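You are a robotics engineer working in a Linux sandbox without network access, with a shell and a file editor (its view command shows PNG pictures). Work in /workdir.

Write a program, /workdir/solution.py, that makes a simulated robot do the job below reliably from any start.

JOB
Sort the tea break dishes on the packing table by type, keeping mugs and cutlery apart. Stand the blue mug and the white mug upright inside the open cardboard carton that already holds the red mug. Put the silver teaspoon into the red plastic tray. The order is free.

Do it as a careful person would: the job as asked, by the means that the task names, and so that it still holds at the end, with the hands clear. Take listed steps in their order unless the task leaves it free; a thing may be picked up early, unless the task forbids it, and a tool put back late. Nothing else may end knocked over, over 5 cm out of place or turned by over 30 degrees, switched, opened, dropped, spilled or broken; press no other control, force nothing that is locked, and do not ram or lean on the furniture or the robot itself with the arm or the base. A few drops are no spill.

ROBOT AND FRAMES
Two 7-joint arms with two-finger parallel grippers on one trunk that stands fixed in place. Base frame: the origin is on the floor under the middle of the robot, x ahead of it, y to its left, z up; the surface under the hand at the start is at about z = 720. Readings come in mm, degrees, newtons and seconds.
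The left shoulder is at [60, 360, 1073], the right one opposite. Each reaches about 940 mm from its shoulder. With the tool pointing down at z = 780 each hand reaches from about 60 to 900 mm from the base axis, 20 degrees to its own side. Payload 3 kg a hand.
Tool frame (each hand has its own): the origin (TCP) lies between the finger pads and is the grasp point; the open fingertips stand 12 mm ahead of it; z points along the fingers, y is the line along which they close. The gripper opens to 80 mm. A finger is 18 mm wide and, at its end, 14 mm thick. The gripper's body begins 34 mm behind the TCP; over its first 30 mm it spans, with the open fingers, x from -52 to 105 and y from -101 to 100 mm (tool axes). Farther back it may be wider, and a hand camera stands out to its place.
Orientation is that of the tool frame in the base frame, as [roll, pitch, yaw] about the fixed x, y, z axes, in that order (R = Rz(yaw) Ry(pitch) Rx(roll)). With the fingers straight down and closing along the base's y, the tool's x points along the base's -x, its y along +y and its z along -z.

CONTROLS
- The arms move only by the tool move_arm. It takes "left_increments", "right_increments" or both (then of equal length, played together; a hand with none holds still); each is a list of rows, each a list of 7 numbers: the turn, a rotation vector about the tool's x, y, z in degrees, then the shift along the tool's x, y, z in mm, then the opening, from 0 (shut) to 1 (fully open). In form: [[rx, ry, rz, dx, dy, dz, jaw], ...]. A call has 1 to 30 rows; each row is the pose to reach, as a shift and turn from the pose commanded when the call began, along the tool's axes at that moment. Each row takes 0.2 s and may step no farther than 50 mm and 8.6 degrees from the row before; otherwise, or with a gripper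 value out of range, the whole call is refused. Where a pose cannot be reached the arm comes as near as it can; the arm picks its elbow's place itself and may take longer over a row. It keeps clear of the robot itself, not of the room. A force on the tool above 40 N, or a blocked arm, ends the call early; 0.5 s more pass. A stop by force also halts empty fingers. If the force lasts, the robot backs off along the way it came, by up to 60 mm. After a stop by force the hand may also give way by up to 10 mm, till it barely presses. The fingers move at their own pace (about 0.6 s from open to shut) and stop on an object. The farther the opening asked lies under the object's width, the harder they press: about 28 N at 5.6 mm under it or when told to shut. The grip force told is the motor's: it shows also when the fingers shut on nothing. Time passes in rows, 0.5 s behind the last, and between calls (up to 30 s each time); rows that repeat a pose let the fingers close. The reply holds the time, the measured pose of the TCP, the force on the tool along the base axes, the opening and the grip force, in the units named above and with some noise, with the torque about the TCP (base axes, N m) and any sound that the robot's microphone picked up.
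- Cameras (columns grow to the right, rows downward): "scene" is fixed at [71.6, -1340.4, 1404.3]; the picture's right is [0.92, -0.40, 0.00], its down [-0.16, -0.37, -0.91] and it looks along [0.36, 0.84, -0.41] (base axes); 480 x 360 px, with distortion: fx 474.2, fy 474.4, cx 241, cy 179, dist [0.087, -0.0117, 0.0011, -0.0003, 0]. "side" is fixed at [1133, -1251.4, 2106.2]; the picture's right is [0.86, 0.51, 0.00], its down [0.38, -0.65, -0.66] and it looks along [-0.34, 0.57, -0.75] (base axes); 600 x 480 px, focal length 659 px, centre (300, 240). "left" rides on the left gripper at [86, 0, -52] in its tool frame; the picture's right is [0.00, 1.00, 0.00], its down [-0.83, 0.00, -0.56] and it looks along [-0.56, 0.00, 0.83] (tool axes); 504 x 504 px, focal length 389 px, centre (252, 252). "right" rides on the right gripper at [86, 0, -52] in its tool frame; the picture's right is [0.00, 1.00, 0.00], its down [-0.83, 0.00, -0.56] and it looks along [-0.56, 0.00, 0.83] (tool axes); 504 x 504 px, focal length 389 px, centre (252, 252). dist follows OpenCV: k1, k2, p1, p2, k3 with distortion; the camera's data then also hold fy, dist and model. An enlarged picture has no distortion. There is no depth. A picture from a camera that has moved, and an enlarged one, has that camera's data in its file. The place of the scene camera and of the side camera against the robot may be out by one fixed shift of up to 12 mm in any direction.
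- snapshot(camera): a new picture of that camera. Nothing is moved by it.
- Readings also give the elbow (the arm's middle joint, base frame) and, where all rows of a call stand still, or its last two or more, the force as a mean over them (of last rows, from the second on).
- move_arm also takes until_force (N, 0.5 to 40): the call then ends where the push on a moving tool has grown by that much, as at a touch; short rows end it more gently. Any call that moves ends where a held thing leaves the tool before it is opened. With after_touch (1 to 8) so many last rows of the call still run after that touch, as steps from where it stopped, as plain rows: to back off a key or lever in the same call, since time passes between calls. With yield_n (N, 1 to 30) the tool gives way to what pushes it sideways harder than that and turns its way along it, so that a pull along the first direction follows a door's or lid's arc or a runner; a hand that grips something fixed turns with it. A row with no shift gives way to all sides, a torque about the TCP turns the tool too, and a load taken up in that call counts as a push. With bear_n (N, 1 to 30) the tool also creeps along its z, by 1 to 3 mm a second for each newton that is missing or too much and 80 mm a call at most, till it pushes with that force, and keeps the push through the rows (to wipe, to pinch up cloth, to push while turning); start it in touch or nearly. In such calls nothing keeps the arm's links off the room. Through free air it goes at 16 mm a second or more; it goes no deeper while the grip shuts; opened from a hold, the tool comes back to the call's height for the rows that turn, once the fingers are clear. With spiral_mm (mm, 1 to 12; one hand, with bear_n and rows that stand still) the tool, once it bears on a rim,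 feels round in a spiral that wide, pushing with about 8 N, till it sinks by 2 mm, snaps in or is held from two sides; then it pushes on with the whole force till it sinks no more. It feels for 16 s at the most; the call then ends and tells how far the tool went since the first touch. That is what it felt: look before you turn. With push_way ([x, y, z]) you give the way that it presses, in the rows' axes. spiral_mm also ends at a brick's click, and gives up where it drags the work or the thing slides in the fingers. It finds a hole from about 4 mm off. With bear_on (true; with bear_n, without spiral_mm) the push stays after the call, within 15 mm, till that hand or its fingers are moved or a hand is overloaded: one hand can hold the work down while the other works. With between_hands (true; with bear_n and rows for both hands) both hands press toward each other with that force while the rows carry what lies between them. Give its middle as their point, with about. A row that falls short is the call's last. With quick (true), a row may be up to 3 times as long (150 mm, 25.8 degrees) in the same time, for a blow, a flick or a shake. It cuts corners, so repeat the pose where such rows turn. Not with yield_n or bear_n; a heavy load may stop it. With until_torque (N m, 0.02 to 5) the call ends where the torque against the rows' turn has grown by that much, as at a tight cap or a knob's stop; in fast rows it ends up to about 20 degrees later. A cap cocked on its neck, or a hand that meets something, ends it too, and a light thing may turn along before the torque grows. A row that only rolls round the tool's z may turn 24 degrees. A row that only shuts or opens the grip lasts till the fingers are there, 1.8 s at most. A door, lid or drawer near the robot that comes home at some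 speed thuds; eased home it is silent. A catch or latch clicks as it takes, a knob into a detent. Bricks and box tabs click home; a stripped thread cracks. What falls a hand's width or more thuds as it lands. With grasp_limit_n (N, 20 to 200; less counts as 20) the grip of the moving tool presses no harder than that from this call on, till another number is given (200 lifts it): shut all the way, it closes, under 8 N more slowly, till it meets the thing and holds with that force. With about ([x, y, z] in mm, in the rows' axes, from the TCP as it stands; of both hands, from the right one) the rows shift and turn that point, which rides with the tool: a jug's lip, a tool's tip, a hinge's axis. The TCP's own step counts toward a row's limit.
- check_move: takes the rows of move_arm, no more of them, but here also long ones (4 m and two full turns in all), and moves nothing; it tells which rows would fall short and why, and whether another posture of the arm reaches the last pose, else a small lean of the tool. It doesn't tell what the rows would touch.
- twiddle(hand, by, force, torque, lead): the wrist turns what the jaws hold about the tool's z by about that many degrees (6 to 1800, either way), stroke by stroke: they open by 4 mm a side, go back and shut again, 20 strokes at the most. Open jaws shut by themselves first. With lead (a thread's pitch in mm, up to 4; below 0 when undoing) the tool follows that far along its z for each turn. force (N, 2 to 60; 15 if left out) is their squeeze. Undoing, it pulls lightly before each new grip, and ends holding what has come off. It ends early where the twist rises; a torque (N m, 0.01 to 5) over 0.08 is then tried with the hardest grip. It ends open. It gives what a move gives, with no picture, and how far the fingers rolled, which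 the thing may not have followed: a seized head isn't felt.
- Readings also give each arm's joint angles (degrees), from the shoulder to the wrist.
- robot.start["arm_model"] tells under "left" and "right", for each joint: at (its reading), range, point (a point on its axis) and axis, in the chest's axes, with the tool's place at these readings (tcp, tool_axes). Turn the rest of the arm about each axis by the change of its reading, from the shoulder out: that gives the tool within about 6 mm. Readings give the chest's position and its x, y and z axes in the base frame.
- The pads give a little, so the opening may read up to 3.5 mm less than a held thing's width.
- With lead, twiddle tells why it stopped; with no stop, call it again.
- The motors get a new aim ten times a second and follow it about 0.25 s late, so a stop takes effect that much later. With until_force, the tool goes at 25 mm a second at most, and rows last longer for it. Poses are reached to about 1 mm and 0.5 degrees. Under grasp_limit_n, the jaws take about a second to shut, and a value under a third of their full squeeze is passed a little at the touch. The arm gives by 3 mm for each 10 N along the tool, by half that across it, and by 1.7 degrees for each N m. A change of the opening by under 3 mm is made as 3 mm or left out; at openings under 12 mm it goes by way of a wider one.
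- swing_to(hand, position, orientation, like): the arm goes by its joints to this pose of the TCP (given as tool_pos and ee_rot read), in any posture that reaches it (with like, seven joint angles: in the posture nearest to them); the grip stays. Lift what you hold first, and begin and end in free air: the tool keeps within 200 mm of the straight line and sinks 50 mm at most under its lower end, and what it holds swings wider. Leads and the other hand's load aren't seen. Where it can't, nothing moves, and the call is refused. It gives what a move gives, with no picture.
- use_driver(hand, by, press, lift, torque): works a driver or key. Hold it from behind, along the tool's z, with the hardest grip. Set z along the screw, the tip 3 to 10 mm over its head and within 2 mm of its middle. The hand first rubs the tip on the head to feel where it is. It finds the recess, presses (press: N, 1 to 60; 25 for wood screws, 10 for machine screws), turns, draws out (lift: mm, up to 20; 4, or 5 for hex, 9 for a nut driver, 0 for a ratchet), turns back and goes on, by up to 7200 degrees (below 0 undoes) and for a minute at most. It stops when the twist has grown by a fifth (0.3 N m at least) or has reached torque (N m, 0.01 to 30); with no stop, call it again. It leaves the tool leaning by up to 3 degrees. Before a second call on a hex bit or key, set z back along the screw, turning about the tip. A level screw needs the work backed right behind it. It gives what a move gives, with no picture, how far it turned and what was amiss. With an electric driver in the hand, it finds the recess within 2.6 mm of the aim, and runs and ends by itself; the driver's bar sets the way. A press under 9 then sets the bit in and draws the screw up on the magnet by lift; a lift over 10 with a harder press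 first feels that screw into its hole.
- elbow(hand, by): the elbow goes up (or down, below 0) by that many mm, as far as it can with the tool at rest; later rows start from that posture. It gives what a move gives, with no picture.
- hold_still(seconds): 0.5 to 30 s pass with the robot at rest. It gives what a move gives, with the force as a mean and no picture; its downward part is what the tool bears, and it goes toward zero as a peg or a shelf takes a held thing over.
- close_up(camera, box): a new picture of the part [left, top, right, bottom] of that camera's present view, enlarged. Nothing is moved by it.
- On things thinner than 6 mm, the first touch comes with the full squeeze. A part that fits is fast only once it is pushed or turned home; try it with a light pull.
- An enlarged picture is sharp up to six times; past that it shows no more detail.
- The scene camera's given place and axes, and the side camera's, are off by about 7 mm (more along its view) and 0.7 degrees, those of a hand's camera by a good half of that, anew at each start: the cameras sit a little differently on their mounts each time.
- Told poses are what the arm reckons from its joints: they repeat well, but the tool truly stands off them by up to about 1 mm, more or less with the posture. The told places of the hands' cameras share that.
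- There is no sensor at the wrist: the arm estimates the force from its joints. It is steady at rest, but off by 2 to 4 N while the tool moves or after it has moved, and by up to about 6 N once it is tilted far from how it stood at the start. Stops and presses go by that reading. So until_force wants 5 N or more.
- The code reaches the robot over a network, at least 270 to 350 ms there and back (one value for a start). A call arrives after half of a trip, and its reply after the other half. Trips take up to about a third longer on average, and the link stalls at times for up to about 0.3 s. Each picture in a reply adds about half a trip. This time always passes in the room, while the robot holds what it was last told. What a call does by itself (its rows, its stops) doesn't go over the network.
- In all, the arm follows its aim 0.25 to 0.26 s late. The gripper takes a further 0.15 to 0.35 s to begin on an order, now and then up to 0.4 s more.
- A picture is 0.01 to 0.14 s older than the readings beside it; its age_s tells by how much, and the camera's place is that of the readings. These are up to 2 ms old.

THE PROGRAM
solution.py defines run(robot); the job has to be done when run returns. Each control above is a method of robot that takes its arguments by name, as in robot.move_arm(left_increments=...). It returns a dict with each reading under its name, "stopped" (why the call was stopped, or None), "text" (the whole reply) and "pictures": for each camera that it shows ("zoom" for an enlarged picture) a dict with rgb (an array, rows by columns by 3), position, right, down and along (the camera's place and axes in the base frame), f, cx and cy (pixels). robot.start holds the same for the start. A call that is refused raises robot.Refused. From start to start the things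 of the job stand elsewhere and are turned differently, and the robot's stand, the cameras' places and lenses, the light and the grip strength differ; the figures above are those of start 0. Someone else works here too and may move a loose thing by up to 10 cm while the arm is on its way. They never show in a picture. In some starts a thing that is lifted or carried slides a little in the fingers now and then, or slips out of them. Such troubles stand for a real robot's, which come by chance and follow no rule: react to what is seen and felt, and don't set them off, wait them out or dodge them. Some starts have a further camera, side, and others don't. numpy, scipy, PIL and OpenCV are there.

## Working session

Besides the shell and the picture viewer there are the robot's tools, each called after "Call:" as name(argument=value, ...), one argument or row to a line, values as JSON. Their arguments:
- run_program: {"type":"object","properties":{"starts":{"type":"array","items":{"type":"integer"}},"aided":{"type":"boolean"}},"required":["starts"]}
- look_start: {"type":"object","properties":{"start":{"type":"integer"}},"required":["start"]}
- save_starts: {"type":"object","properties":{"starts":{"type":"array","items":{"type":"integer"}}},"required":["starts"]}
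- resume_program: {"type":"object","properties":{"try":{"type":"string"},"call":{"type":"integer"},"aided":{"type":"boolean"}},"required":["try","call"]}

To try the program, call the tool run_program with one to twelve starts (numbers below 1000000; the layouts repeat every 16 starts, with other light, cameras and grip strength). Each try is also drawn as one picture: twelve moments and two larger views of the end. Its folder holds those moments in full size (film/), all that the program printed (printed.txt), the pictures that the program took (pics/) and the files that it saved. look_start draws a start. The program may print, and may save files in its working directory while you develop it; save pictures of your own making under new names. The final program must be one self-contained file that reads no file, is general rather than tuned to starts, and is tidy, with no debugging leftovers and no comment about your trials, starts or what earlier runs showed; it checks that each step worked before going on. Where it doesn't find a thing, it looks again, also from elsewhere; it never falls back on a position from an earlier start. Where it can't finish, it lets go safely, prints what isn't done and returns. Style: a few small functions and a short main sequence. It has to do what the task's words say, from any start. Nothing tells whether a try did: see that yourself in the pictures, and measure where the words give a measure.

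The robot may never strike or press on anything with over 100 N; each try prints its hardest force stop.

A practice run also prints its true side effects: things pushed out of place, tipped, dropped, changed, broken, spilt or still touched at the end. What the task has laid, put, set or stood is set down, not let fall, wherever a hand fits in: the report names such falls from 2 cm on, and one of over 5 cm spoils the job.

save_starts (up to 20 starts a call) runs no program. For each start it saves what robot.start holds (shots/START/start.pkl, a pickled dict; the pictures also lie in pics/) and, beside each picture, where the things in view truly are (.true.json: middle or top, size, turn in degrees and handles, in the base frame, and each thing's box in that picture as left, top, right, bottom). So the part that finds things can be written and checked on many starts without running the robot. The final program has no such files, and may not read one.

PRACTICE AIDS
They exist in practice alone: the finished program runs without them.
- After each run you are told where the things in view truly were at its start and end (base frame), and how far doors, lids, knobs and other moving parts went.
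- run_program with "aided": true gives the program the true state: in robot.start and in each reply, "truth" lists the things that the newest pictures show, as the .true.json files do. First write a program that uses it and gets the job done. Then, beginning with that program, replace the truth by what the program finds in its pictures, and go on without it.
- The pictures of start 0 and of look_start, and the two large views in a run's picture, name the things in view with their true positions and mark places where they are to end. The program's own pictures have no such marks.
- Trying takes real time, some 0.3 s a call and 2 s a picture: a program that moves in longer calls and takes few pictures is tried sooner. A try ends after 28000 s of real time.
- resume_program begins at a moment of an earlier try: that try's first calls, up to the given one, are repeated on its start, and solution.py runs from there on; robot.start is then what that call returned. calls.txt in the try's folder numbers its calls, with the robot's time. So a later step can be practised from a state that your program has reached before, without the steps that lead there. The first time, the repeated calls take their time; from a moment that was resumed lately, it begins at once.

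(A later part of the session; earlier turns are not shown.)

Call:
run_program(
  starts=[91,92,93,94,95,96,97,98,99,100,101,106],
)

```text
start 91: the program ran to its end; ended at 385 s after 148 calls; force stops 0; side effects: none; picture: runs/030_start91/film.png
truly, at the start (base frame, mm): mug middle [504.0, -263.0, 767.0], turned -179.0 degrees; open carton top [635.0, 280.0, 724.0], turned -98.0 degrees; mug middle [691.0, -51.0, 767.0], turned 6.0 degrees; teaspoon middle [342.0, -57.0, 727.0], turned 85.0 degrees; reject tray top [632.0, -591.0, 724.0], turned -121.0 degrees; wide carton second end flap middle [598.0, 19.0, 941.0], turned to 135.3 degrees (shut 0.0, open 120.0); wide carton first long flap middle [448.0, 306.0, 957.0], turned to 120.1 degrees (shut 0.0, open 120.0); wide carton middle [635.0, 280.0, 805.0], turned -98.0 degrees; reject tray middle [632.0, -591.0, 755.0], turned -121.0 degrees; wide carton second long flap middle [856.0, 249.0, 904.0], turned to 170.7 degrees (shut 0.0, open 120.0); shallow carton first long flap middle [845.0, -381.0, 897.0], turned to 160.6 degrees (shut 0.0, open 120.0); mug middle [701.0, 374.0, 771.0], turned -90.0 degrees
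truly, at the end (base frame, mm): mug middle [645.0, 210.0, 771.0], turned 173.0 degrees; open carton top [635.0, 280.0, 724.0], turned -98.0 degrees; mug middle [553.0, 276.0, 771.0], turned -112.0 degrees; teaspoon middle [631.0, -563.0, 731.0], turned 104.0 degrees; reject tray top [632.0, -591.0, 724.0], turned -121.0 degrees
truly, parts that move: wide carton second end flap turns from 0 (shut) to 120 (open) degrees: 135.3 at the start, 135.3 to 135.3 on the way, 135.3 at the end; wide carton first long flap turns from 0 (shut) to 120 (open) degrees: 120.1 at the start, 120.1 to 120.2 on the way, 120.2 at the end; wide carton second long flap turns from 0 (shut) to 120 (open) degrees: 170.7 at the start, 170.7 to 170.8 on the way, 170.8 at the end; shallow carton first long flap turns from 0 (shut) to 120 (open) degrees: 160.6 at the start, 160.6 to 160.6 on the way, 160.6 at the end; wide carton first end flap turns from 0 (shut) to 120 (open) degrees: 135.3 at the start, 135.3 to 135.3 on the way, 135.3 at the end; shallow carton first end flap turns from 0 (shut) to 120 (open) degrees: 150.4 at the start, 150.4 to 150.4 on the way, 150.4 at the end; shallow carton second end flap turns from 0 (shut) to 120 (open) degrees: 150.4 at the start, 150.4 to 150.4 on the way, 150.4 at the end

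start 92: the program ran to its end; ended at 304 s after 118 calls; force stops 0; side effects: none; picture: runs/030_start92/film.png
truly, at the start (base frame, mm): mug middle [383.0, -269.0, 767.0], turned 120.0 degrees; open carton top [570.0, 212.0, 724.0], turned -98.0 degrees; mug middle [529.0, -323.0, 767.0], turned 107.0 degrees; teaspoon middle [357.0, -123.0, 727.0], turned -39.0 degrees; reject tray top [494.0, -522.0, 724.0], turned 81.0 degrees; wide carton second end flap middle [533.0, -49.0, 941.0], turned to 135.3 degrees (shut 0.0, open 120.0); reject tray middle [494.0, -522.0, 755.0], turned 81.0 degrees; wide carton first long flap middle [383.0, 238.0, 957.0], turned to 120.1 degrees (shut 0.0, open 120.0); wide carton middle [570.0, 212.0, 805.0], turned -98.0 degrees; wide carton second long flap middle [791.0, 181.0, 904.0], turned to 170.7 degrees (shut 0.0, open 120.0); shallow carton first long flap middle [780.0, -449.0, 897.0], turned to 160.6 degrees (shut 0.0, open 120.0); mug middle [636.0, 306.0, 771.0], turned -90.0 degrees
truly, at the end (base frame, mm): mug middle [586.0, 183.0, 771.0], turned 147.0 degrees; open carton top [570.0, 212.0, 724.0], turned -98.0 degrees; mug middle [569.0, 69.0, 771.0], turned -161.0 degrees; teaspoon middle [493.0, -520.0, 731.0], turned 35.0 degrees; reject tray top [494.0, -522.0, 724.0], turned 81.0 degrees
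truly, parts that move: wide carton second end flap turns from 0 (shut) to 120 (open) degrees: 135.3 at the start, 135.3 to 135.3 on the way, 135.3 at the end; wide carton first long flap turns from 0 (shut) to 120 (open) degrees: 120.1 at the start, 120.1 to 120.2 on the way, 120.2 at the end; wide carton second long flap turns from 0 (shut) to 120 (open) degrees: 170.7 at the start, 170.7 to 170.8 on the way, 170.8 at the end; shallow carton first long flap turns from 0 (shut) to 120 (open) degrees: 160.6 at the start, 160.6 to 160.6 on the way, 160.6 at the end; wide carton first end flap turns from 0 (shut) to 120 (open) degrees: 135.3 at the start, 135.3 to 135.3 on the way, 135.3 at the end

start 93: the program ran to its end; ended at 442 s after 169 calls; force stops 0; side effects: none; picture: runs/030_start93/film.png
truly, at the start (base frame, mm): mug middle [327.0, -315.0, 767.0], turned -90.0 degrees; open carton top [520.0, 142.0, 724.0], turned -98.0 degrees; mug middle [549.0, -191.0, 767.0], turned 7.0 degrees; teaspoon middle [431.0, -269.0, 727.0], turned 99.0 degrees; reject tray top [422.0, -545.0, 724.0], turned -154.0 degrees; wide carton second end flap middle [483.0, -119.0, 941.0], turned to 135.3 degrees (shut 0.0, open 120.0); wide carton first long flap middle [333.0, 168.0, 957.0], turned to 120.1 degrees (shut 0.0, open 120.0); reject tray middle [422.0, -545.0, 755.0], turned -154.0 degrees; wide carton middle [520.0, 142.0, 805.0], turned -98.0 degrees; shallow carton first long flap middle [730.0, -519.0, 897.0], turned to 160.6 degrees (shut 0.0, open 120.0); wide carton second long flap middle [741.0, 111.0, 904.0], turned to 170.7 degrees (shut 0.0, open 120.0); mug middle [586.0, 236.0, 771.0], turned -90.0 degrees
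truly, at the end (base frame, mm): mug middle [554.0, 84.0, 771.0], turned -86.0 degrees; open carton top [520.0, 142.0, 724.0], turned -98.0 degrees; mug middle [477.0, 195.0, 771.0], turned 131.0 degrees; teaspoon middle [420.0, -549.0, 731.0], turned 158.0 degrees; reject tray top [422.0, -545.0, 724.0], turned -154.0 degrees
truly, parts that move: wide carton second end flap turns from 0 (shut) to 120 (open) degrees: 135.3 at the start, 135.3 to 135.3 on the way, 135.3 at the end; wide carton first long flap turns from 0 (shut) to 120 (open) degrees: 120.1 at the start, 120.1 to 120.2 on the way, 120.2 at the end; shallow carton first long flap turns from 0 (shut) to 120 (open) degrees: 160.6 at the start, 160.6 to 160.6 on the way, 160.6 at the end; wide carton second long flap turns from 0 (shut) to 120 (open) degrees: 170.7 at the start, 170.7 to 170.8 on the way, 170.8 at the end; wide carton first end flap turns from 0 (shut) to 120 (open) degrees: 135.3 at the start, 135.3 to 135.3 on the way, 135.3 at the end; shallow carton first end flap turns from 0 (shut) to 120 (open) degrees: 150.4 at the start, 150.4 to 150.4 on the way, 150.4 at the end

start 94: the program ran to its end; ended at 436 s after 172 calls; force stops 0; side effects: none; picture: runs/030_start94/film.png
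truly, at the start (base frame, mm): mug middle [415.0, -114.0, 767.0], turned 171.0 degrees; open carton top [727.0, 330.0, 724.0], turned -98.0 degrees; mug middle [642.0, 21.0, 767.0], turned -168.0 degrees; teaspoon middle [423.0, 46.0, 727.0], turned -27.0 degrees; reject tray top [515.0, -396.0, 724.0], turned -171.0 degrees; wide carton second end flap middle [690.0, 68.0, 941.0], turned to 135.3 degrees (shut 0.0, open 120.0); wide carton first long flap middle [540.0, 356.0, 957.0], turned to 120.1 degrees (shut 0.0, open 120.0); reject tray middle [515.0, -396.0, 755.0], turned -171.0 degrees; shallow carton first long flap middle [937.0, -331.0, 897.0], turned to 160.6 degrees (shut 0.0, open 120.0); wide carton middle [727.0, 330.0, 805.0], turned -98.0 degrees
truly, at the end (base frame, mm): mug middle [763.0, 246.0, 771.0], turned -63.0 degrees; open carton top [727.0, 330.0, 724.0], turned -98.0 degrees; mug middle [697.0, 391.0, 771.0], turned -95.0 degrees; teaspoon middle [543.0, -421.0, 731.0], turned -37.0 degrees; reject tray top [515.0, -396.0, 724.0], turned -171.0 degrees
truly, parts that move: wide carton second end flap turns from 0 (shut) to 120 (open) degrees: 135.3 at the start, 135.3 to 135.3 on the way, 135.3 at the end; wide carton first long flap turns from 0 (shut) to 120 (open) degrees: 120.1 at the start, 120.1 to 120.2 on the way, 120.2 at the end; shallow carton first long flap turns from 0 (shut) to 120 (open) degrees: 160.6 at the start, 160.6 to 160.6 on the way, 160.6 at the end; wide carton second long flap turns from 0 (shut) to 120 (open) degrees: 170.7 at the start, 170.7 to 170.8 on the way, 170.8 at the end; wide carton first end flap turns from 0 (shut) to 120 (open) degrees: 135.3 at the start, 135.3 to 135.3 on the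 way, 135.3 at the end

start 95: the program ran to its end; ended at 449 s after 177 calls; force stops 0; side effects: none; picture: runs/030_start95/film.png
truly, at the start (base frame, mm): mug middle [352.0, -89.0, 767.0], turned -75.0 degrees; open carton top [570.0, 376.0, 724.0], turned -98.0 degrees; mug middle [539.0, 5.0, 767.0], turned -47.0 degrees; teaspoon middle [374.0, 16.0, 727.0], turned -11.0 degrees; reject tray top [616.0, -444.0, 724.0], turned 55.0 degrees; wide carton second end flap middle [533.0, 114.0, 941.0], turned to 135.3 degrees (shut 0.0, open 120.0); wide carton first long flap middle [383.0, 402.0, 957.0], turned to 120.1 degrees (shut 0.0, open 120.0); wide carton middle [570.0, 376.0, 805.0], turned -98.0 degrees; wide carton second long flap middle [791.0, 345.0, 904.0], turned to 170.7 degrees (shut 0.0, open 120.0); shallow carton first long flap middle [780.0, -285.0, 897.0], turned to 160.6 degrees (shut 0.0, open 120.0); mug middle [636.0, 470.0, 771.0], turned -90.0 degrees; wide carton first end flap middle [607.0, 637.0, 941.0], turned to 135.3 degrees (shut 0.0, open 120.0); reject tray middle [616.0, -444.0, 755.0], turned 55.0 degrees
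truly, at the end (base frame, mm): mug middle [585.0, 372.0, 771.0], turned -4.0 degrees; open carton top [570.0, 376.0, 724.0], turned -98.0 degrees; mug middle [585.0, 251.0, 771.0], turned -94.0 degrees; teaspoon middle [590.0, -416.0, 731.0], turned 176.0 degrees; reject tray top [616.0, -444.0, 724.0], turned 55.0 degrees; wide carton first end flap middle [607.0, 637.0, 941.0], turned to 135.3 degrees (shut 0.0, open 120.0)
truly, parts that move: wide carton second end flap turns from 0 (shut) to 120 (open) degrees: 135.3 at the start, 135.3 to 135.3 on the way, 135.3 at the end; wide carton first long flap turns from 0 (shut) to 120 (open) degrees: 120.1 at the start, 120.1 to 120.2 on the way, 120.2 at the end; wide carton second long flap turns from 0 (shut) to 120 (open) degrees: 170.7 at the start, 170.7 to 170.8 on the way, 170.8 at the end; shallow carton first long flap turns from 0 (shut) to 120 (open) degrees: 160.6 at the start, 160.6 to 160.6 on the way, 160.6 at the end; wide carton first end flap turns from 0 (shut) to 120 (open) degrees: 135.3 at the start, 135.3 to 135.3 on the way, 135.3 at the end; shallow carton second end flap turns from 0 (shut) to 120 (open) degrees: 150.4 at the start, 150.4 to 150.4 on the way, 150.4 at the end
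The teaspoon slipped out of the fingers; looking for it again.

start 96: the program ran to its end; ended at 367 s after 148 calls; force stops 0; side effects: none; picture: runs/030_start96/film.png
truly, at the start (base frame, mm): mug middle [392.0, -235.0, 767.0], turned -36.0 degrees; open carton top [570.0, 308.0, 724.0], turned -98.0 degrees; mug middle [615.0, -240.0, 767.0], turned -27.0 degrees; teaspoon middle [562.0, 6.0, 727.0], turned 45.0 degrees; reject tray top [563.0, -469.0, 724.0], turned 57.0 degrees; wide carton second end flap middle [533.0, 46.0, 941.0], turned to 135.3 degrees (shut 0.0, open 120.0); shallow carton first long flap middle [780.0, -353.0, 897.0], turned to 160.6 degrees (shut 0.0, open 120.0); wide carton second long flap middle [791.0, 277.0, 904.0], turned to 170.7 degrees (shut 0.0, open 120.0); wide carton middle [570.0, 308.0, 805.0], turned -98.0 degrees; wide carton first long flap middle [383.0, 334.0, 957.0], turned to 120.1 degrees (shut 0.0, open 120.0); reject tray middle [563.0, -469.0, 755.0], turned 57.0 degrees; mug middle [636.0, 402.0, 771.0], turned -90.0 degrees; wide carton first end flap middle [607.0, 569.0, 941.0], turned to 135.3 degrees (shut 0.0, open 120.0)
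truly, at the end (base frame, mm): mug middle [561.0, 325.0, 771.0], turned 111.0 degrees; open carton top [570.0, 308.0, 724.0], turned -98.0 degrees; mug middle [603.0, 193.0, 771.0], turned -37.0 degrees; teaspoon middle [538.0, -440.0, 731.0], turned 119.0 degrees; reject tray top [563.0, -469.0, 724.0], turned 57.0 degrees
truly, parts that move: wide carton second end flap turns from 0 (shut) to 120 (open) degrees: 135.3 at the start, 135.3 to 135.3 on the way, 135.3 at the end; shallow carton first long flap turns from 0 (shut) to 120 (open) degrees: 160.6 at the start, 160.6 to 160.6 on the way, 160.6 at the end; wide carton second long flap turns from 0 (shut) to 120 (open) degrees: 170.7 at the start, 170.7 to 170.8 on the way, 170.8 at the end; wide carton first long flap turns from 0 (shut) to 120 (open) degrees: 120.1 at the start, 120.1 to 120.2 on the way, 120.2 at the end; wide carton first end flap turns from 0 (shut) to 120 (open) degrees: 135.3 at the start, 135.3 to 135.3 on the way, 135.3 at the end
The teaspoon slipped out of the fingers; looking for it again.

start 97: the program ran to its end; ended at 306 s after 118 calls; force stops 0; side effects: none; picture: runs/030_start97/film.png
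truly, at the start (base frame, mm): mug middle [461.0, -44.0, 767.0], turned 156.0 degrees; open carton top [570.0, 395.0, 724.0], turned -98.0 degrees; mug middle [608.0, -120.0, 767.0], turned 0.0 degrees; teaspoon middle [350.0, 85.0, 727.0], turned -90.0 degrees; reject tray top [400.0, -456.0, 724.0], turned 125.0 degrees; wide carton second end flap middle [533.0, 134.0, 941.0], turned to 135.3 degrees (shut 0.0, open 120.0); wide carton second long flap middle [791.0, 364.0, 904.0], turned to 170.7 degrees (shut 0.0, open 120.0); shallow carton first long flap middle [780.0, -266.0, 897.0], turned to 160.6 degrees (shut 0.0, open 120.0); wide carton middle [570.0, 395.0, 805.0], turned -98.0 degrees; wide carton first long flap middle [383.0, 421.0, 957.0], turned to 120.1 degrees (shut 0.0, open 120.0); mug middle [636.0, 489.0, 771.0], turned -90.0 degrees; reject tray middle [400.0, -456.0, 755.0], turned 125.0 degrees; wide carton first end flap middle [607.0, 656.0, 941.0], turned to 135.3 degrees (shut 0.0, open 120.0); shallow carton second end flap middle [977.0, -549.0, 905.0], turned to 150.4 degrees (shut 0.0, open 120.0)
truly, at the end (base frame, mm): mug middle [554.0, 384.0, 771.0], turned -158.0 degrees; open carton top [570.0, 395.0, 724.0], turned -98.0 degrees; mug middle [606.0, 280.0, 771.0], turned -23.0 degrees; teaspoon middle [384.0, -432.0, 731.0], turned -25.0 degrees; reject tray top [400.0, -456.0, 724.0], turned 125.0 degrees; wide carton first end flap middle [607.0, 656.0, 941.0], turned to 135.3 degrees (shut 0.0, open 120.0)
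truly, parts that move: wide carton second end flap turns from 0 (shut) to 120 (open) degrees: 135.3 at the start, 135.3 to 135.3 on the way, 135.3 at the end; wide carton second long flap turns from 0 (shut) to 120 (open) degrees: 170.7 at the start, 170.7 to 170.8 on the way, 170.8 at the end; shallow carton first long flap turns from 0 (shut) to 120 (open) degrees: 160.6 at the start, 160.6 to 160.6 on the way, 160.6 at the end; wide carton first long flap turns from 0 (shut) to 120 (open) degrees: 120.1 at the start, 120.1 to 120.2 on the way, 120.2 at the end; wide carton first end flap turns from 0 (shut) to 120 (open) degrees: 135.3 at the start, 135.3 to 135.3 on the way, 135.3 at the end; shallow carton second end flap turns from 0 (shut) to 120 (open) degrees: 150.4 at the start, 150.4 to 150.4 on the way, 150.4 at the end

start 98: the program ran to its end; ended at 382 s after 148 calls; force stops 0; side effects: none; picture: runs/030_start98/film.png
truly, at the start (base frame, mm): mug middle [353.0, -196.0, 767.0], turned 20.0 degrees; open carton top [647.0, 280.0, 724.0], turned -98.0 degrees; mug middle [567.0, -66.0, 767.0], turned -117.0 degrees; teaspoon middle [400.0, -87.0, 727.0], turned 170.0 degrees; reject tray top [494.0, -623.0, 724.0], turned 74.0 degrees; wide carton second end flap middle [610.0, 19.0, 941.0], turned to 135.3 degrees (shut 0.0, open 120.0); wide carton first long flap middle [460.0, 306.0, 957.0], turned to 120.1 degrees (shut 0.0, open 120.0); reject tray middle [494.0, -623.0, 755.0], turned 74.0 degrees; wide carton middle [647.0, 280.0, 805.0], turned -98.0 degrees; wide carton second long flap middle [868.0, 249.0, 904.0], turned to 170.7 degrees (shut 0.0, open 120.0); shallow carton first long flap middle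 [857.0, -381.0, 897.0], turned to 160.6 degrees (shut 0.0, open 120.0); mug middle [713.0, 374.0, 771.0], turned -90.0 degrees
truly, at the end (base frame, mm): mug middle [641.0, 297.0, 771.0], turned 112.0 degrees; mug middle [687.0, 173.0, 771.0], turned -7.0 degrees; teaspoon middle [483.0, -630.0, 731.0], turned 28.0 degrees; reject tray top [494.0, -623.0, 724.0], turned 74.0 degrees
truly, parts that move: wide carton second end flap turns from 0 (shut) to 120 (open) degrees: 135.3 at the start, 135.3 to 135.3 on the way, 135.3 at the end; wide carton first long flap turns from 0 (shut) to 120 (open) degrees: 120.1 at the start, 120.1 to 120.2 on the way, 120.2 at the end; wide carton second long flap turns from 0 (shut) to 120 (open) degrees: 170.7 at the start, 170.7 to 170.8 on the way, 170.8 at the end; shallow carton first long flap turns from 0 (shut) to 120 (open) degrees: 160.6 at the start, 160.6 to 160.6 on the way, 160.6 at the end; wide carton first end flap turns from 0 (shut) to 120 (open) degrees: 135.3 at the start, 135.3 to 135.3 on the way, 135.3 at the end

start 99: the program ran to its end; ended at 373 s after 147 calls; force stops 0; side effects: none; picture: runs/030_start99/film.png
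truly, at the start (base frame, mm): mug middle [294.0, -232.0, 767.0], turned -121.0 degrees; open carton top [520.0, 241.0, 724.0], turned -98.0 degrees; mug middle [549.0, -116.0, 767.0], turned -58.0 degrees; teaspoon middle [418.0, -176.0, 727.0], turned -118.0 degrees; reject tray top [537.0, -421.0, 724.0], turned -85.0 degrees; wide carton second end flap middle [483.0, -20.0, 941.0], turned to 135.3 degrees (shut 0.0, open 120.0); reject tray middle [537.0, -421.0, 755.0], turned -85.0 degrees; wide carton first long flap middle [333.0, 267.0, 957.0], turned to 120.1 degrees (shut 0.0, open 120.0); shallow carton first long flap middle [730.0, -420.0, 897.0], turned to 160.6 degrees (shut 0.0, open 120.0); wide carton middle [520.0, 241.0, 805.0], turned -98.0 degrees; wide carton second long flap middle [741.0, 210.0, 904.0], turned to 170.7 degrees (shut 0.0, open 120.0); mug middle [586.0, 335.0, 771.0], turned -90.0 degrees
truly, at the end (base frame, mm): mug middle [551.0, 182.0, 771.0], turned -85.0 degrees; open carton top [520.0, 241.0, 724.0], turned -98.0 degrees; mug middle [502.0, 275.0, 771.0], turned -9.0 degrees; teaspoon middle [540.0, -422.0, 731.0], turned -40.0 degrees; reject tray top [537.0, -421.0, 724.0], turned -85.0 degrees
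truly, parts that move: wide carton second end flap turns from 0 (shut) to 120 (open) degrees: 135.3 at the start, 135.3 to 135.3 on the way, 135.3 at the end; wide carton first long flap turns from 0 (shut) to 120 (open) degrees: 120.1 at the start, 120.1 to 120.2 on the way, 120.2 at the end; shallow carton first long flap turns from 0 (shut) to 120 (open) degrees: 160.6 at the start, 160.6 to 160.6 on the way, 160.6 at the end; wide carton second long flap turns from 0 (shut) to 120 (open) degrees: 170.7 at the start, 170.7 to 170.8 on the way, 170.8 at the end; wide carton first end flap turns from 0 (shut) to 120 (open) degrees: 135.3 at the start, 135.3 to 135.3 on the way, 135.3 at the end; shallow carton first end flap turns from 0 (shut) to 120 (open) degrees: 150.4 at the start, 150.4 to 150.4 on the way, 150.4 at the end

start 100: the program ran to its end; ended at 364 s after 141 calls; force stops 0; side effects: none; picture: runs/030_start100/film.png
truly, at the start (base frame, mm): mug middle [362.0, -108.0, 767.0], turned 1.0 degrees; open carton top [520.0, 440.0, 724.0], turned -98.0 degrees; mug middle [470.0, 30.0, 767.0], turned -159.0 degrees; teaspoon middle [300.0, 130.0, 727.0], turned -90.0 degrees; reject tray top [540.0, -464.0, 724.0], turned 34.0 degrees; wide carton second end flap middle [483.0, 178.0, 941.0], turned to 135.3 degrees (shut 0.0, open 120.0); shallow carton first long flap middle [730.0, -221.0, 897.0], turned to 160.6 degrees (shut 0.0, open 120.0); wide carton second long flap middle [741.0, 409.0, 904.0], turned to 170.7 degrees (shut 0.0, open 120.0); reject tray middle [540.0, -464.0, 755.0], turned 34.0 degrees; wide carton middle [520.0, 440.0, 805.0], turned -98.0 degrees; wide carton first long flap middle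 [333.0, 466.0, 957.0], turned to 120.1 degrees (shut 0.0, open 120.0); mug middle [586.0, 534.0, 771.0], turned -90.0 degrees; shallow carton second end flap middle [927.0, -505.0, 905.0], turned to 150.4 degrees (shut 0.0, open 120.0)
truly, at the end (base frame, mm): mug middle [511.0, 454.0, 771.0], turned 112.0 degrees; open carton top [520.0, 440.0, 724.0], turned -98.0 degrees; mug middle [560.0, 339.0, 771.0], turned 11.0 degrees; teaspoon middle [561.0, -446.0, 731.0], turned -115.0 degrees; reject tray top [540.0, -464.0, 724.0], turned 34.0 degrees; wide carton first end flap middle [557.0, 701.0, 941.0], turned to 135.3 degrees (shut 0.0, open 120.0)
truly, parts that move: wide carton second end flap turns from 0 (shut) to 120 (open) degrees: 135.3 at the start, 135.3 to 135.3 on the way, 135.3 at the end; shallow carton first long flap turns from 0 (shut) to 120 (open) degrees: 160.6 at the start, 160.6 to 160.6 on the way, 160.6 at the end; wide carton second long flap turns from 0 (shut) to 120 (open) degrees: 170.7 at the start, 170.7 to 170.8 on the way, 170.8 at the end; wide carton first long flap turns from 0 (shut) to 120 (open) degrees: 120.1 at the start, 120.1 to 120.2 on the way, 120.2 at the end; shallow carton second end flap turns from 0 (shut) to 120 (open) degrees: 150.4 at the start, 150.4 to 150.4 on the way, 150.4 at the end; wide carton first end flap turns from 0 (shut) to 120 (open) degrees: 135.3 at the start, 135.3 to 135.3 on the way, 135.3 at the end

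start 101: the program ran to its end; ended at 393 s after 147 calls; force stops 0; side effects: none; picture: runs/030_start101/film.png
truly, at the start (base frame, mm): mug middle [407.0, -37.0, 767.0], turned 96.0 degrees; open carton top [520.0, 292.0, 724.0], turned -98.0 degrees; mug middle [515.0, -230.0, 767.0], turned 134.0 degrees; teaspoon middle [310.0, -110.0, 727.0], turned 94.0 degrees; reject tray top [359.0, -475.0, 724.0], turned -1.0 degrees; wide carton second end flap middle [483.0, 31.0, 941.0], turned to 135.3 degrees (shut 0.0, open 120.0); wide carton second long flap middle [741.0, 261.0, 904.0], turned to 170.7 degrees (shut 0.0, open 120.0); wide carton middle [520.0, 292.0, 805.0], turned -98.0 degrees; shallow carton first long flap middle [730.0, -369.0, 897.0], turned to 160.6 degrees (shut 0.0, open 120.0); wide carton first long flap middle [333.0, 318.0, 957.0], turned to 120.1 degrees (shut 0.0, open 120.0); mug middle [586.0, 386.0, 771.0], turned -90.0 degrees; reject tray middle [359.0, -475.0, 755.0], turned -1.0 degrees; wide carton first end flap middle [557.0, 553.0, 941.0], turned to 135.3 degrees (shut 0.0, open 120.0); shallow carton first end flap middle [973.0, -124.0, 905.0], turned to 150.4 degrees (shut 0.0, open 120.0)
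truly, at the end (base frame, mm): mug middle [458.0, 246.0, 771.0], turned 136.0 degrees; open carton top [520.0, 292.0, 724.0], turned -98.0 degrees; mug middle [558.0, 188.0, 771.0], turned 169.0 degrees; teaspoon middle [353.0, -470.0, 731.0], turned -32.0 degrees; reject tray top [359.0, -475.0, 724.0], turned -1.0 degrees; wide carton first end flap middle [557.0, 553.0, 941.0], turned to 135.3 degrees (shut 0.0, open 120.0)
truly, parts that move: wide carton second end flap turns from 0 (shut) to 120 (open) degrees: 135.3 at the start, 135.3 to 135.3 on the way, 135.3 at the end; wide carton second long flap turns from 0 (shut) to 120 (open) degrees: 170.7 at the start, 170.7 to 170.8 on the way, 170.8 at the end; shallow carton first long flap turns from 0 (shut) to 120 (open) degrees: 160.6 at the start, 160.6 to 160.6 on the way, 160.6 at the end; wide carton first long flap turns from 0 (shut) to 120 (open) degrees: 120.1 at the start, 120.1 to 120.2 on the way, 120.2 at the end; wide carton first end flap turns from 0 (shut) to 120 (open) degrees: 135.3 at the start, 135.3 to 135.3 on the way, 135.3 at the end; shallow carton first end flap turns from 0 (shut) to 120 (open) degrees: 150.4 at the start, 150.4 to 150.4 on the way, 150.4 at the end

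start 106: the program ran to its end; ended at 442 s after 170 calls; force stops 0; side effects: none; picture: runs/030_start106/film.png
truly, at the start (base frame, mm): mug middle [335.0, -356.0, 767.0], turned 9.0 degrees; open carton top [520.0, 237.0, 724.0], turned -98.0 degrees; mug middle [530.0, -88.0, 767.0], turned 99.0 degrees; teaspoon middle [375.0, -106.0, 727.0], turned 38.0 degrees; reject tray top [321.0, -655.0, 724.0], turned -6.0 degrees; wide carton second end flap middle [483.0, -24.0, 941.0], turned to 135.3 degrees (shut 0.0, open 120.0); shallow carton first long flap middle [730.0, -424.0, 897.0], turned to 160.6 degrees (shut 0.0, open 120.0); wide carton first long flap middle [333.0, 263.0, 957.0], turned to 120.1 degrees (shut 0.0, open 120.0); reject tray middle [321.0, -655.0, 755.0], turned -6.0 degrees; wide carton middle [520.0, 237.0, 805.0], turned -98.0 degrees; wide carton second long flap middle [741.0, 206.0, 904.0], turned to 170.7 degrees (shut 0.0, open 120.0)
truly, at the end (base frame, mm): mug middle [558.0, 179.0, 771.0], turned 57.0 degrees; open carton top [520.0, 237.0, 724.0], turned -98.0 degrees; mug middle [472.0, 276.0, 771.0], turned 167.0 degrees; teaspoon middle [321.0, -651.0, 731.0], turned -51.0 degrees; reject tray top [321.0, -655.0, 724.0], turned -6.0 degrees
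truly, parts that move: wide carton second end flap turns from 0 (shut) to 120 (open) degrees: 135.3 at the start, 135.3 to 135.3 on the way, 135.3 at the end; shallow carton first long flap turns from 0 (shut) to 120 (open) degrees: 160.6 at the start, 160.6 to 160.6 on the way, 160.6 at the end; wide carton first long flap turns from 0 (shut) to 120 (open) degrees: 120.1 at the start, 120.1 to 120.2 on the way, 120.2 at the end; wide carton second long flap turns from 0 (shut) to 120 (open) degrees: 170.7 at the start, 170.7 to 170.8 on the way, 170.8 at the end; wide carton first end flap turns from 0 (shut) to 120 (open) degrees: 135.3 at the start, 135.3 to 135.3 on the way, 135.3 at the end; shallow carton first end flap turns from 0 (shut) to 120 (open) degrees: 150.4 at the start, 150.4 to 150.4 on the way, 150.4 at the end
```

```bash
cd /workdir; md5sum solution.py runs/030_start106/solution.py; cat runs/030_*/printed.txt; python - <<'E'
import numpy as np, glob
from PIL import Image, ImageDraw
# start: carton xy, mug, mug, tray xy+turn, spoon xy+turn  (true end places from the run report)
D={91:((635,280),(645,210),(553,276),(632,-591,-121),(631,-563,104)),92:((570,212),(586,183),(569,69),(494,-522,81),(493,-520,35)),
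93:((520,142),(554,84),(477,195),(422,-545,-154),(420,-549,158)),94:((727,330),(763,246),(697,391),(515,-396,-171),(543,-421,-37)),
95:((570,376),(585,372),(585,251),(616,-444,55),(590,-416,176)),96:((570,308),(561,325),(603,193),(563,-469,57),(538,-440,119)),
97:((570,395),(554,384),(606,280),(400,-456,125),(384,-432,-25)),98:((647,280),(641,297),(687,173),(494,-623,74),(483,-630,28)),
99:((520,241),(551,182),(502,275),(537,-421,-85),(540,-422,-40)),100:((520,440),(511,454),(560,339),(540,-464,34),(561,-446,-115)),
101:((520,292),(458,246),(558,188),(359,-475,-1),(353,-470,-32)),106:((520,237),(558,179),(472,276),(321,-655,-6),(321,-651,-51))}
def loc(p,c,a):
    a=np.radians(a); d=np.subtract(p,c); return np.abs([d[0]*np.cos(a)+d[1]*np.sin(a),-d[0]*np.sin(a)+d[1]*np.cos(a)])
sheet=Image.new('RGB',(4*320,3*320))
for i,(s,(c,m1,m2,t,sp)) in enumerate(D.items()):
    g=[min((205,150)-loc(m,c,-98))-39 for m in (m1,m2)]
    u=70*np.array([np.cos(np.radians(sp[2])),np.sin(np.radians(sp[2]))])
    e=min(min((103,123)-loc(np.array(sp[:2])+k*u,t[:2],t[2])) for k in (1,-1))
    print(s,'mug-to-wall mm',np.round(g),'spoon tip-to-rim mm',round(e))
    im=Image.open(sorted(glob.glob(f'runs/030_start{s}/pics/*_left.png'))[-2]).convert('RGB').resize((320,320))
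    ImageDraw.Draw(im).text((4,4),str(s),fill='yellow'); sheet.paste(im,(i%4*320,i//4*320))
sheet.save('tmp/ends_030.png')
E
```

```text
25f9f09bdf6ab659e4c38ef34e7e12b5  solution.py
25f9f09bdf6ab659e4c38ef34e7e12b5  runs/030_start106/solution.py
The teaspoon slipped out of the fingers; looking for it again.
The teaspoon slipped out of the fingers; looking for it again.
91 mug-to-wall mm [91. 30.] spoon tip-to-rim mm 30
92 mug-to-wall mm [91. 24.] spoon tip-to-rim mm 53
93 mug-to-wall mm [69. 61.] spoon tip-to-rim mm 53
94 mug-to-wall mm [64. 73.] spoon tip-to-rim mm 31
95 mug-to-wall mm [96. 44.] spoon tip-to-rim mm 26
96 mug-to-wall mm [100.  57.] spoon tip-to-rim mm 24
97 mug-to-wall mm [97. 57.] spoon tip-to-rim mm 14
98 mug-to-wall mm [103.  56.] spoon tip-to-rim mm 45
99 mug-to-wall mm [72. 88.] spoon tip-to-rim mm 52
100 mug-to-wall mm [100.  57.] spoon tip-to-rim mm 16
101 mug-to-wall mm [56. 59.] spoon tip-to-rim mm 37
106 mug-to-wall mm [65. 58.] spoon tip-to-rim mm 53
```

View /workdir/tmp/ends_030.png

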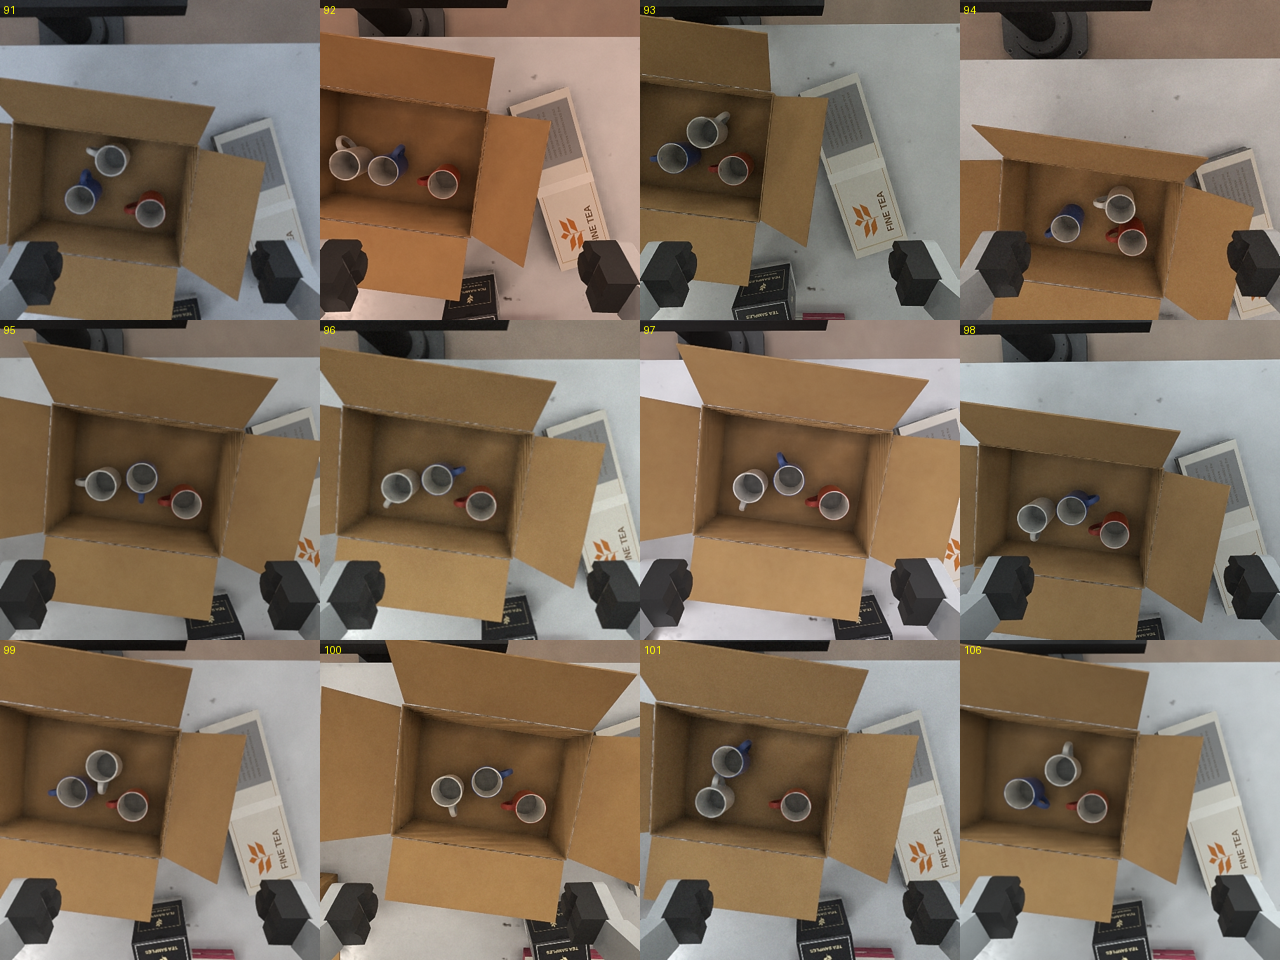

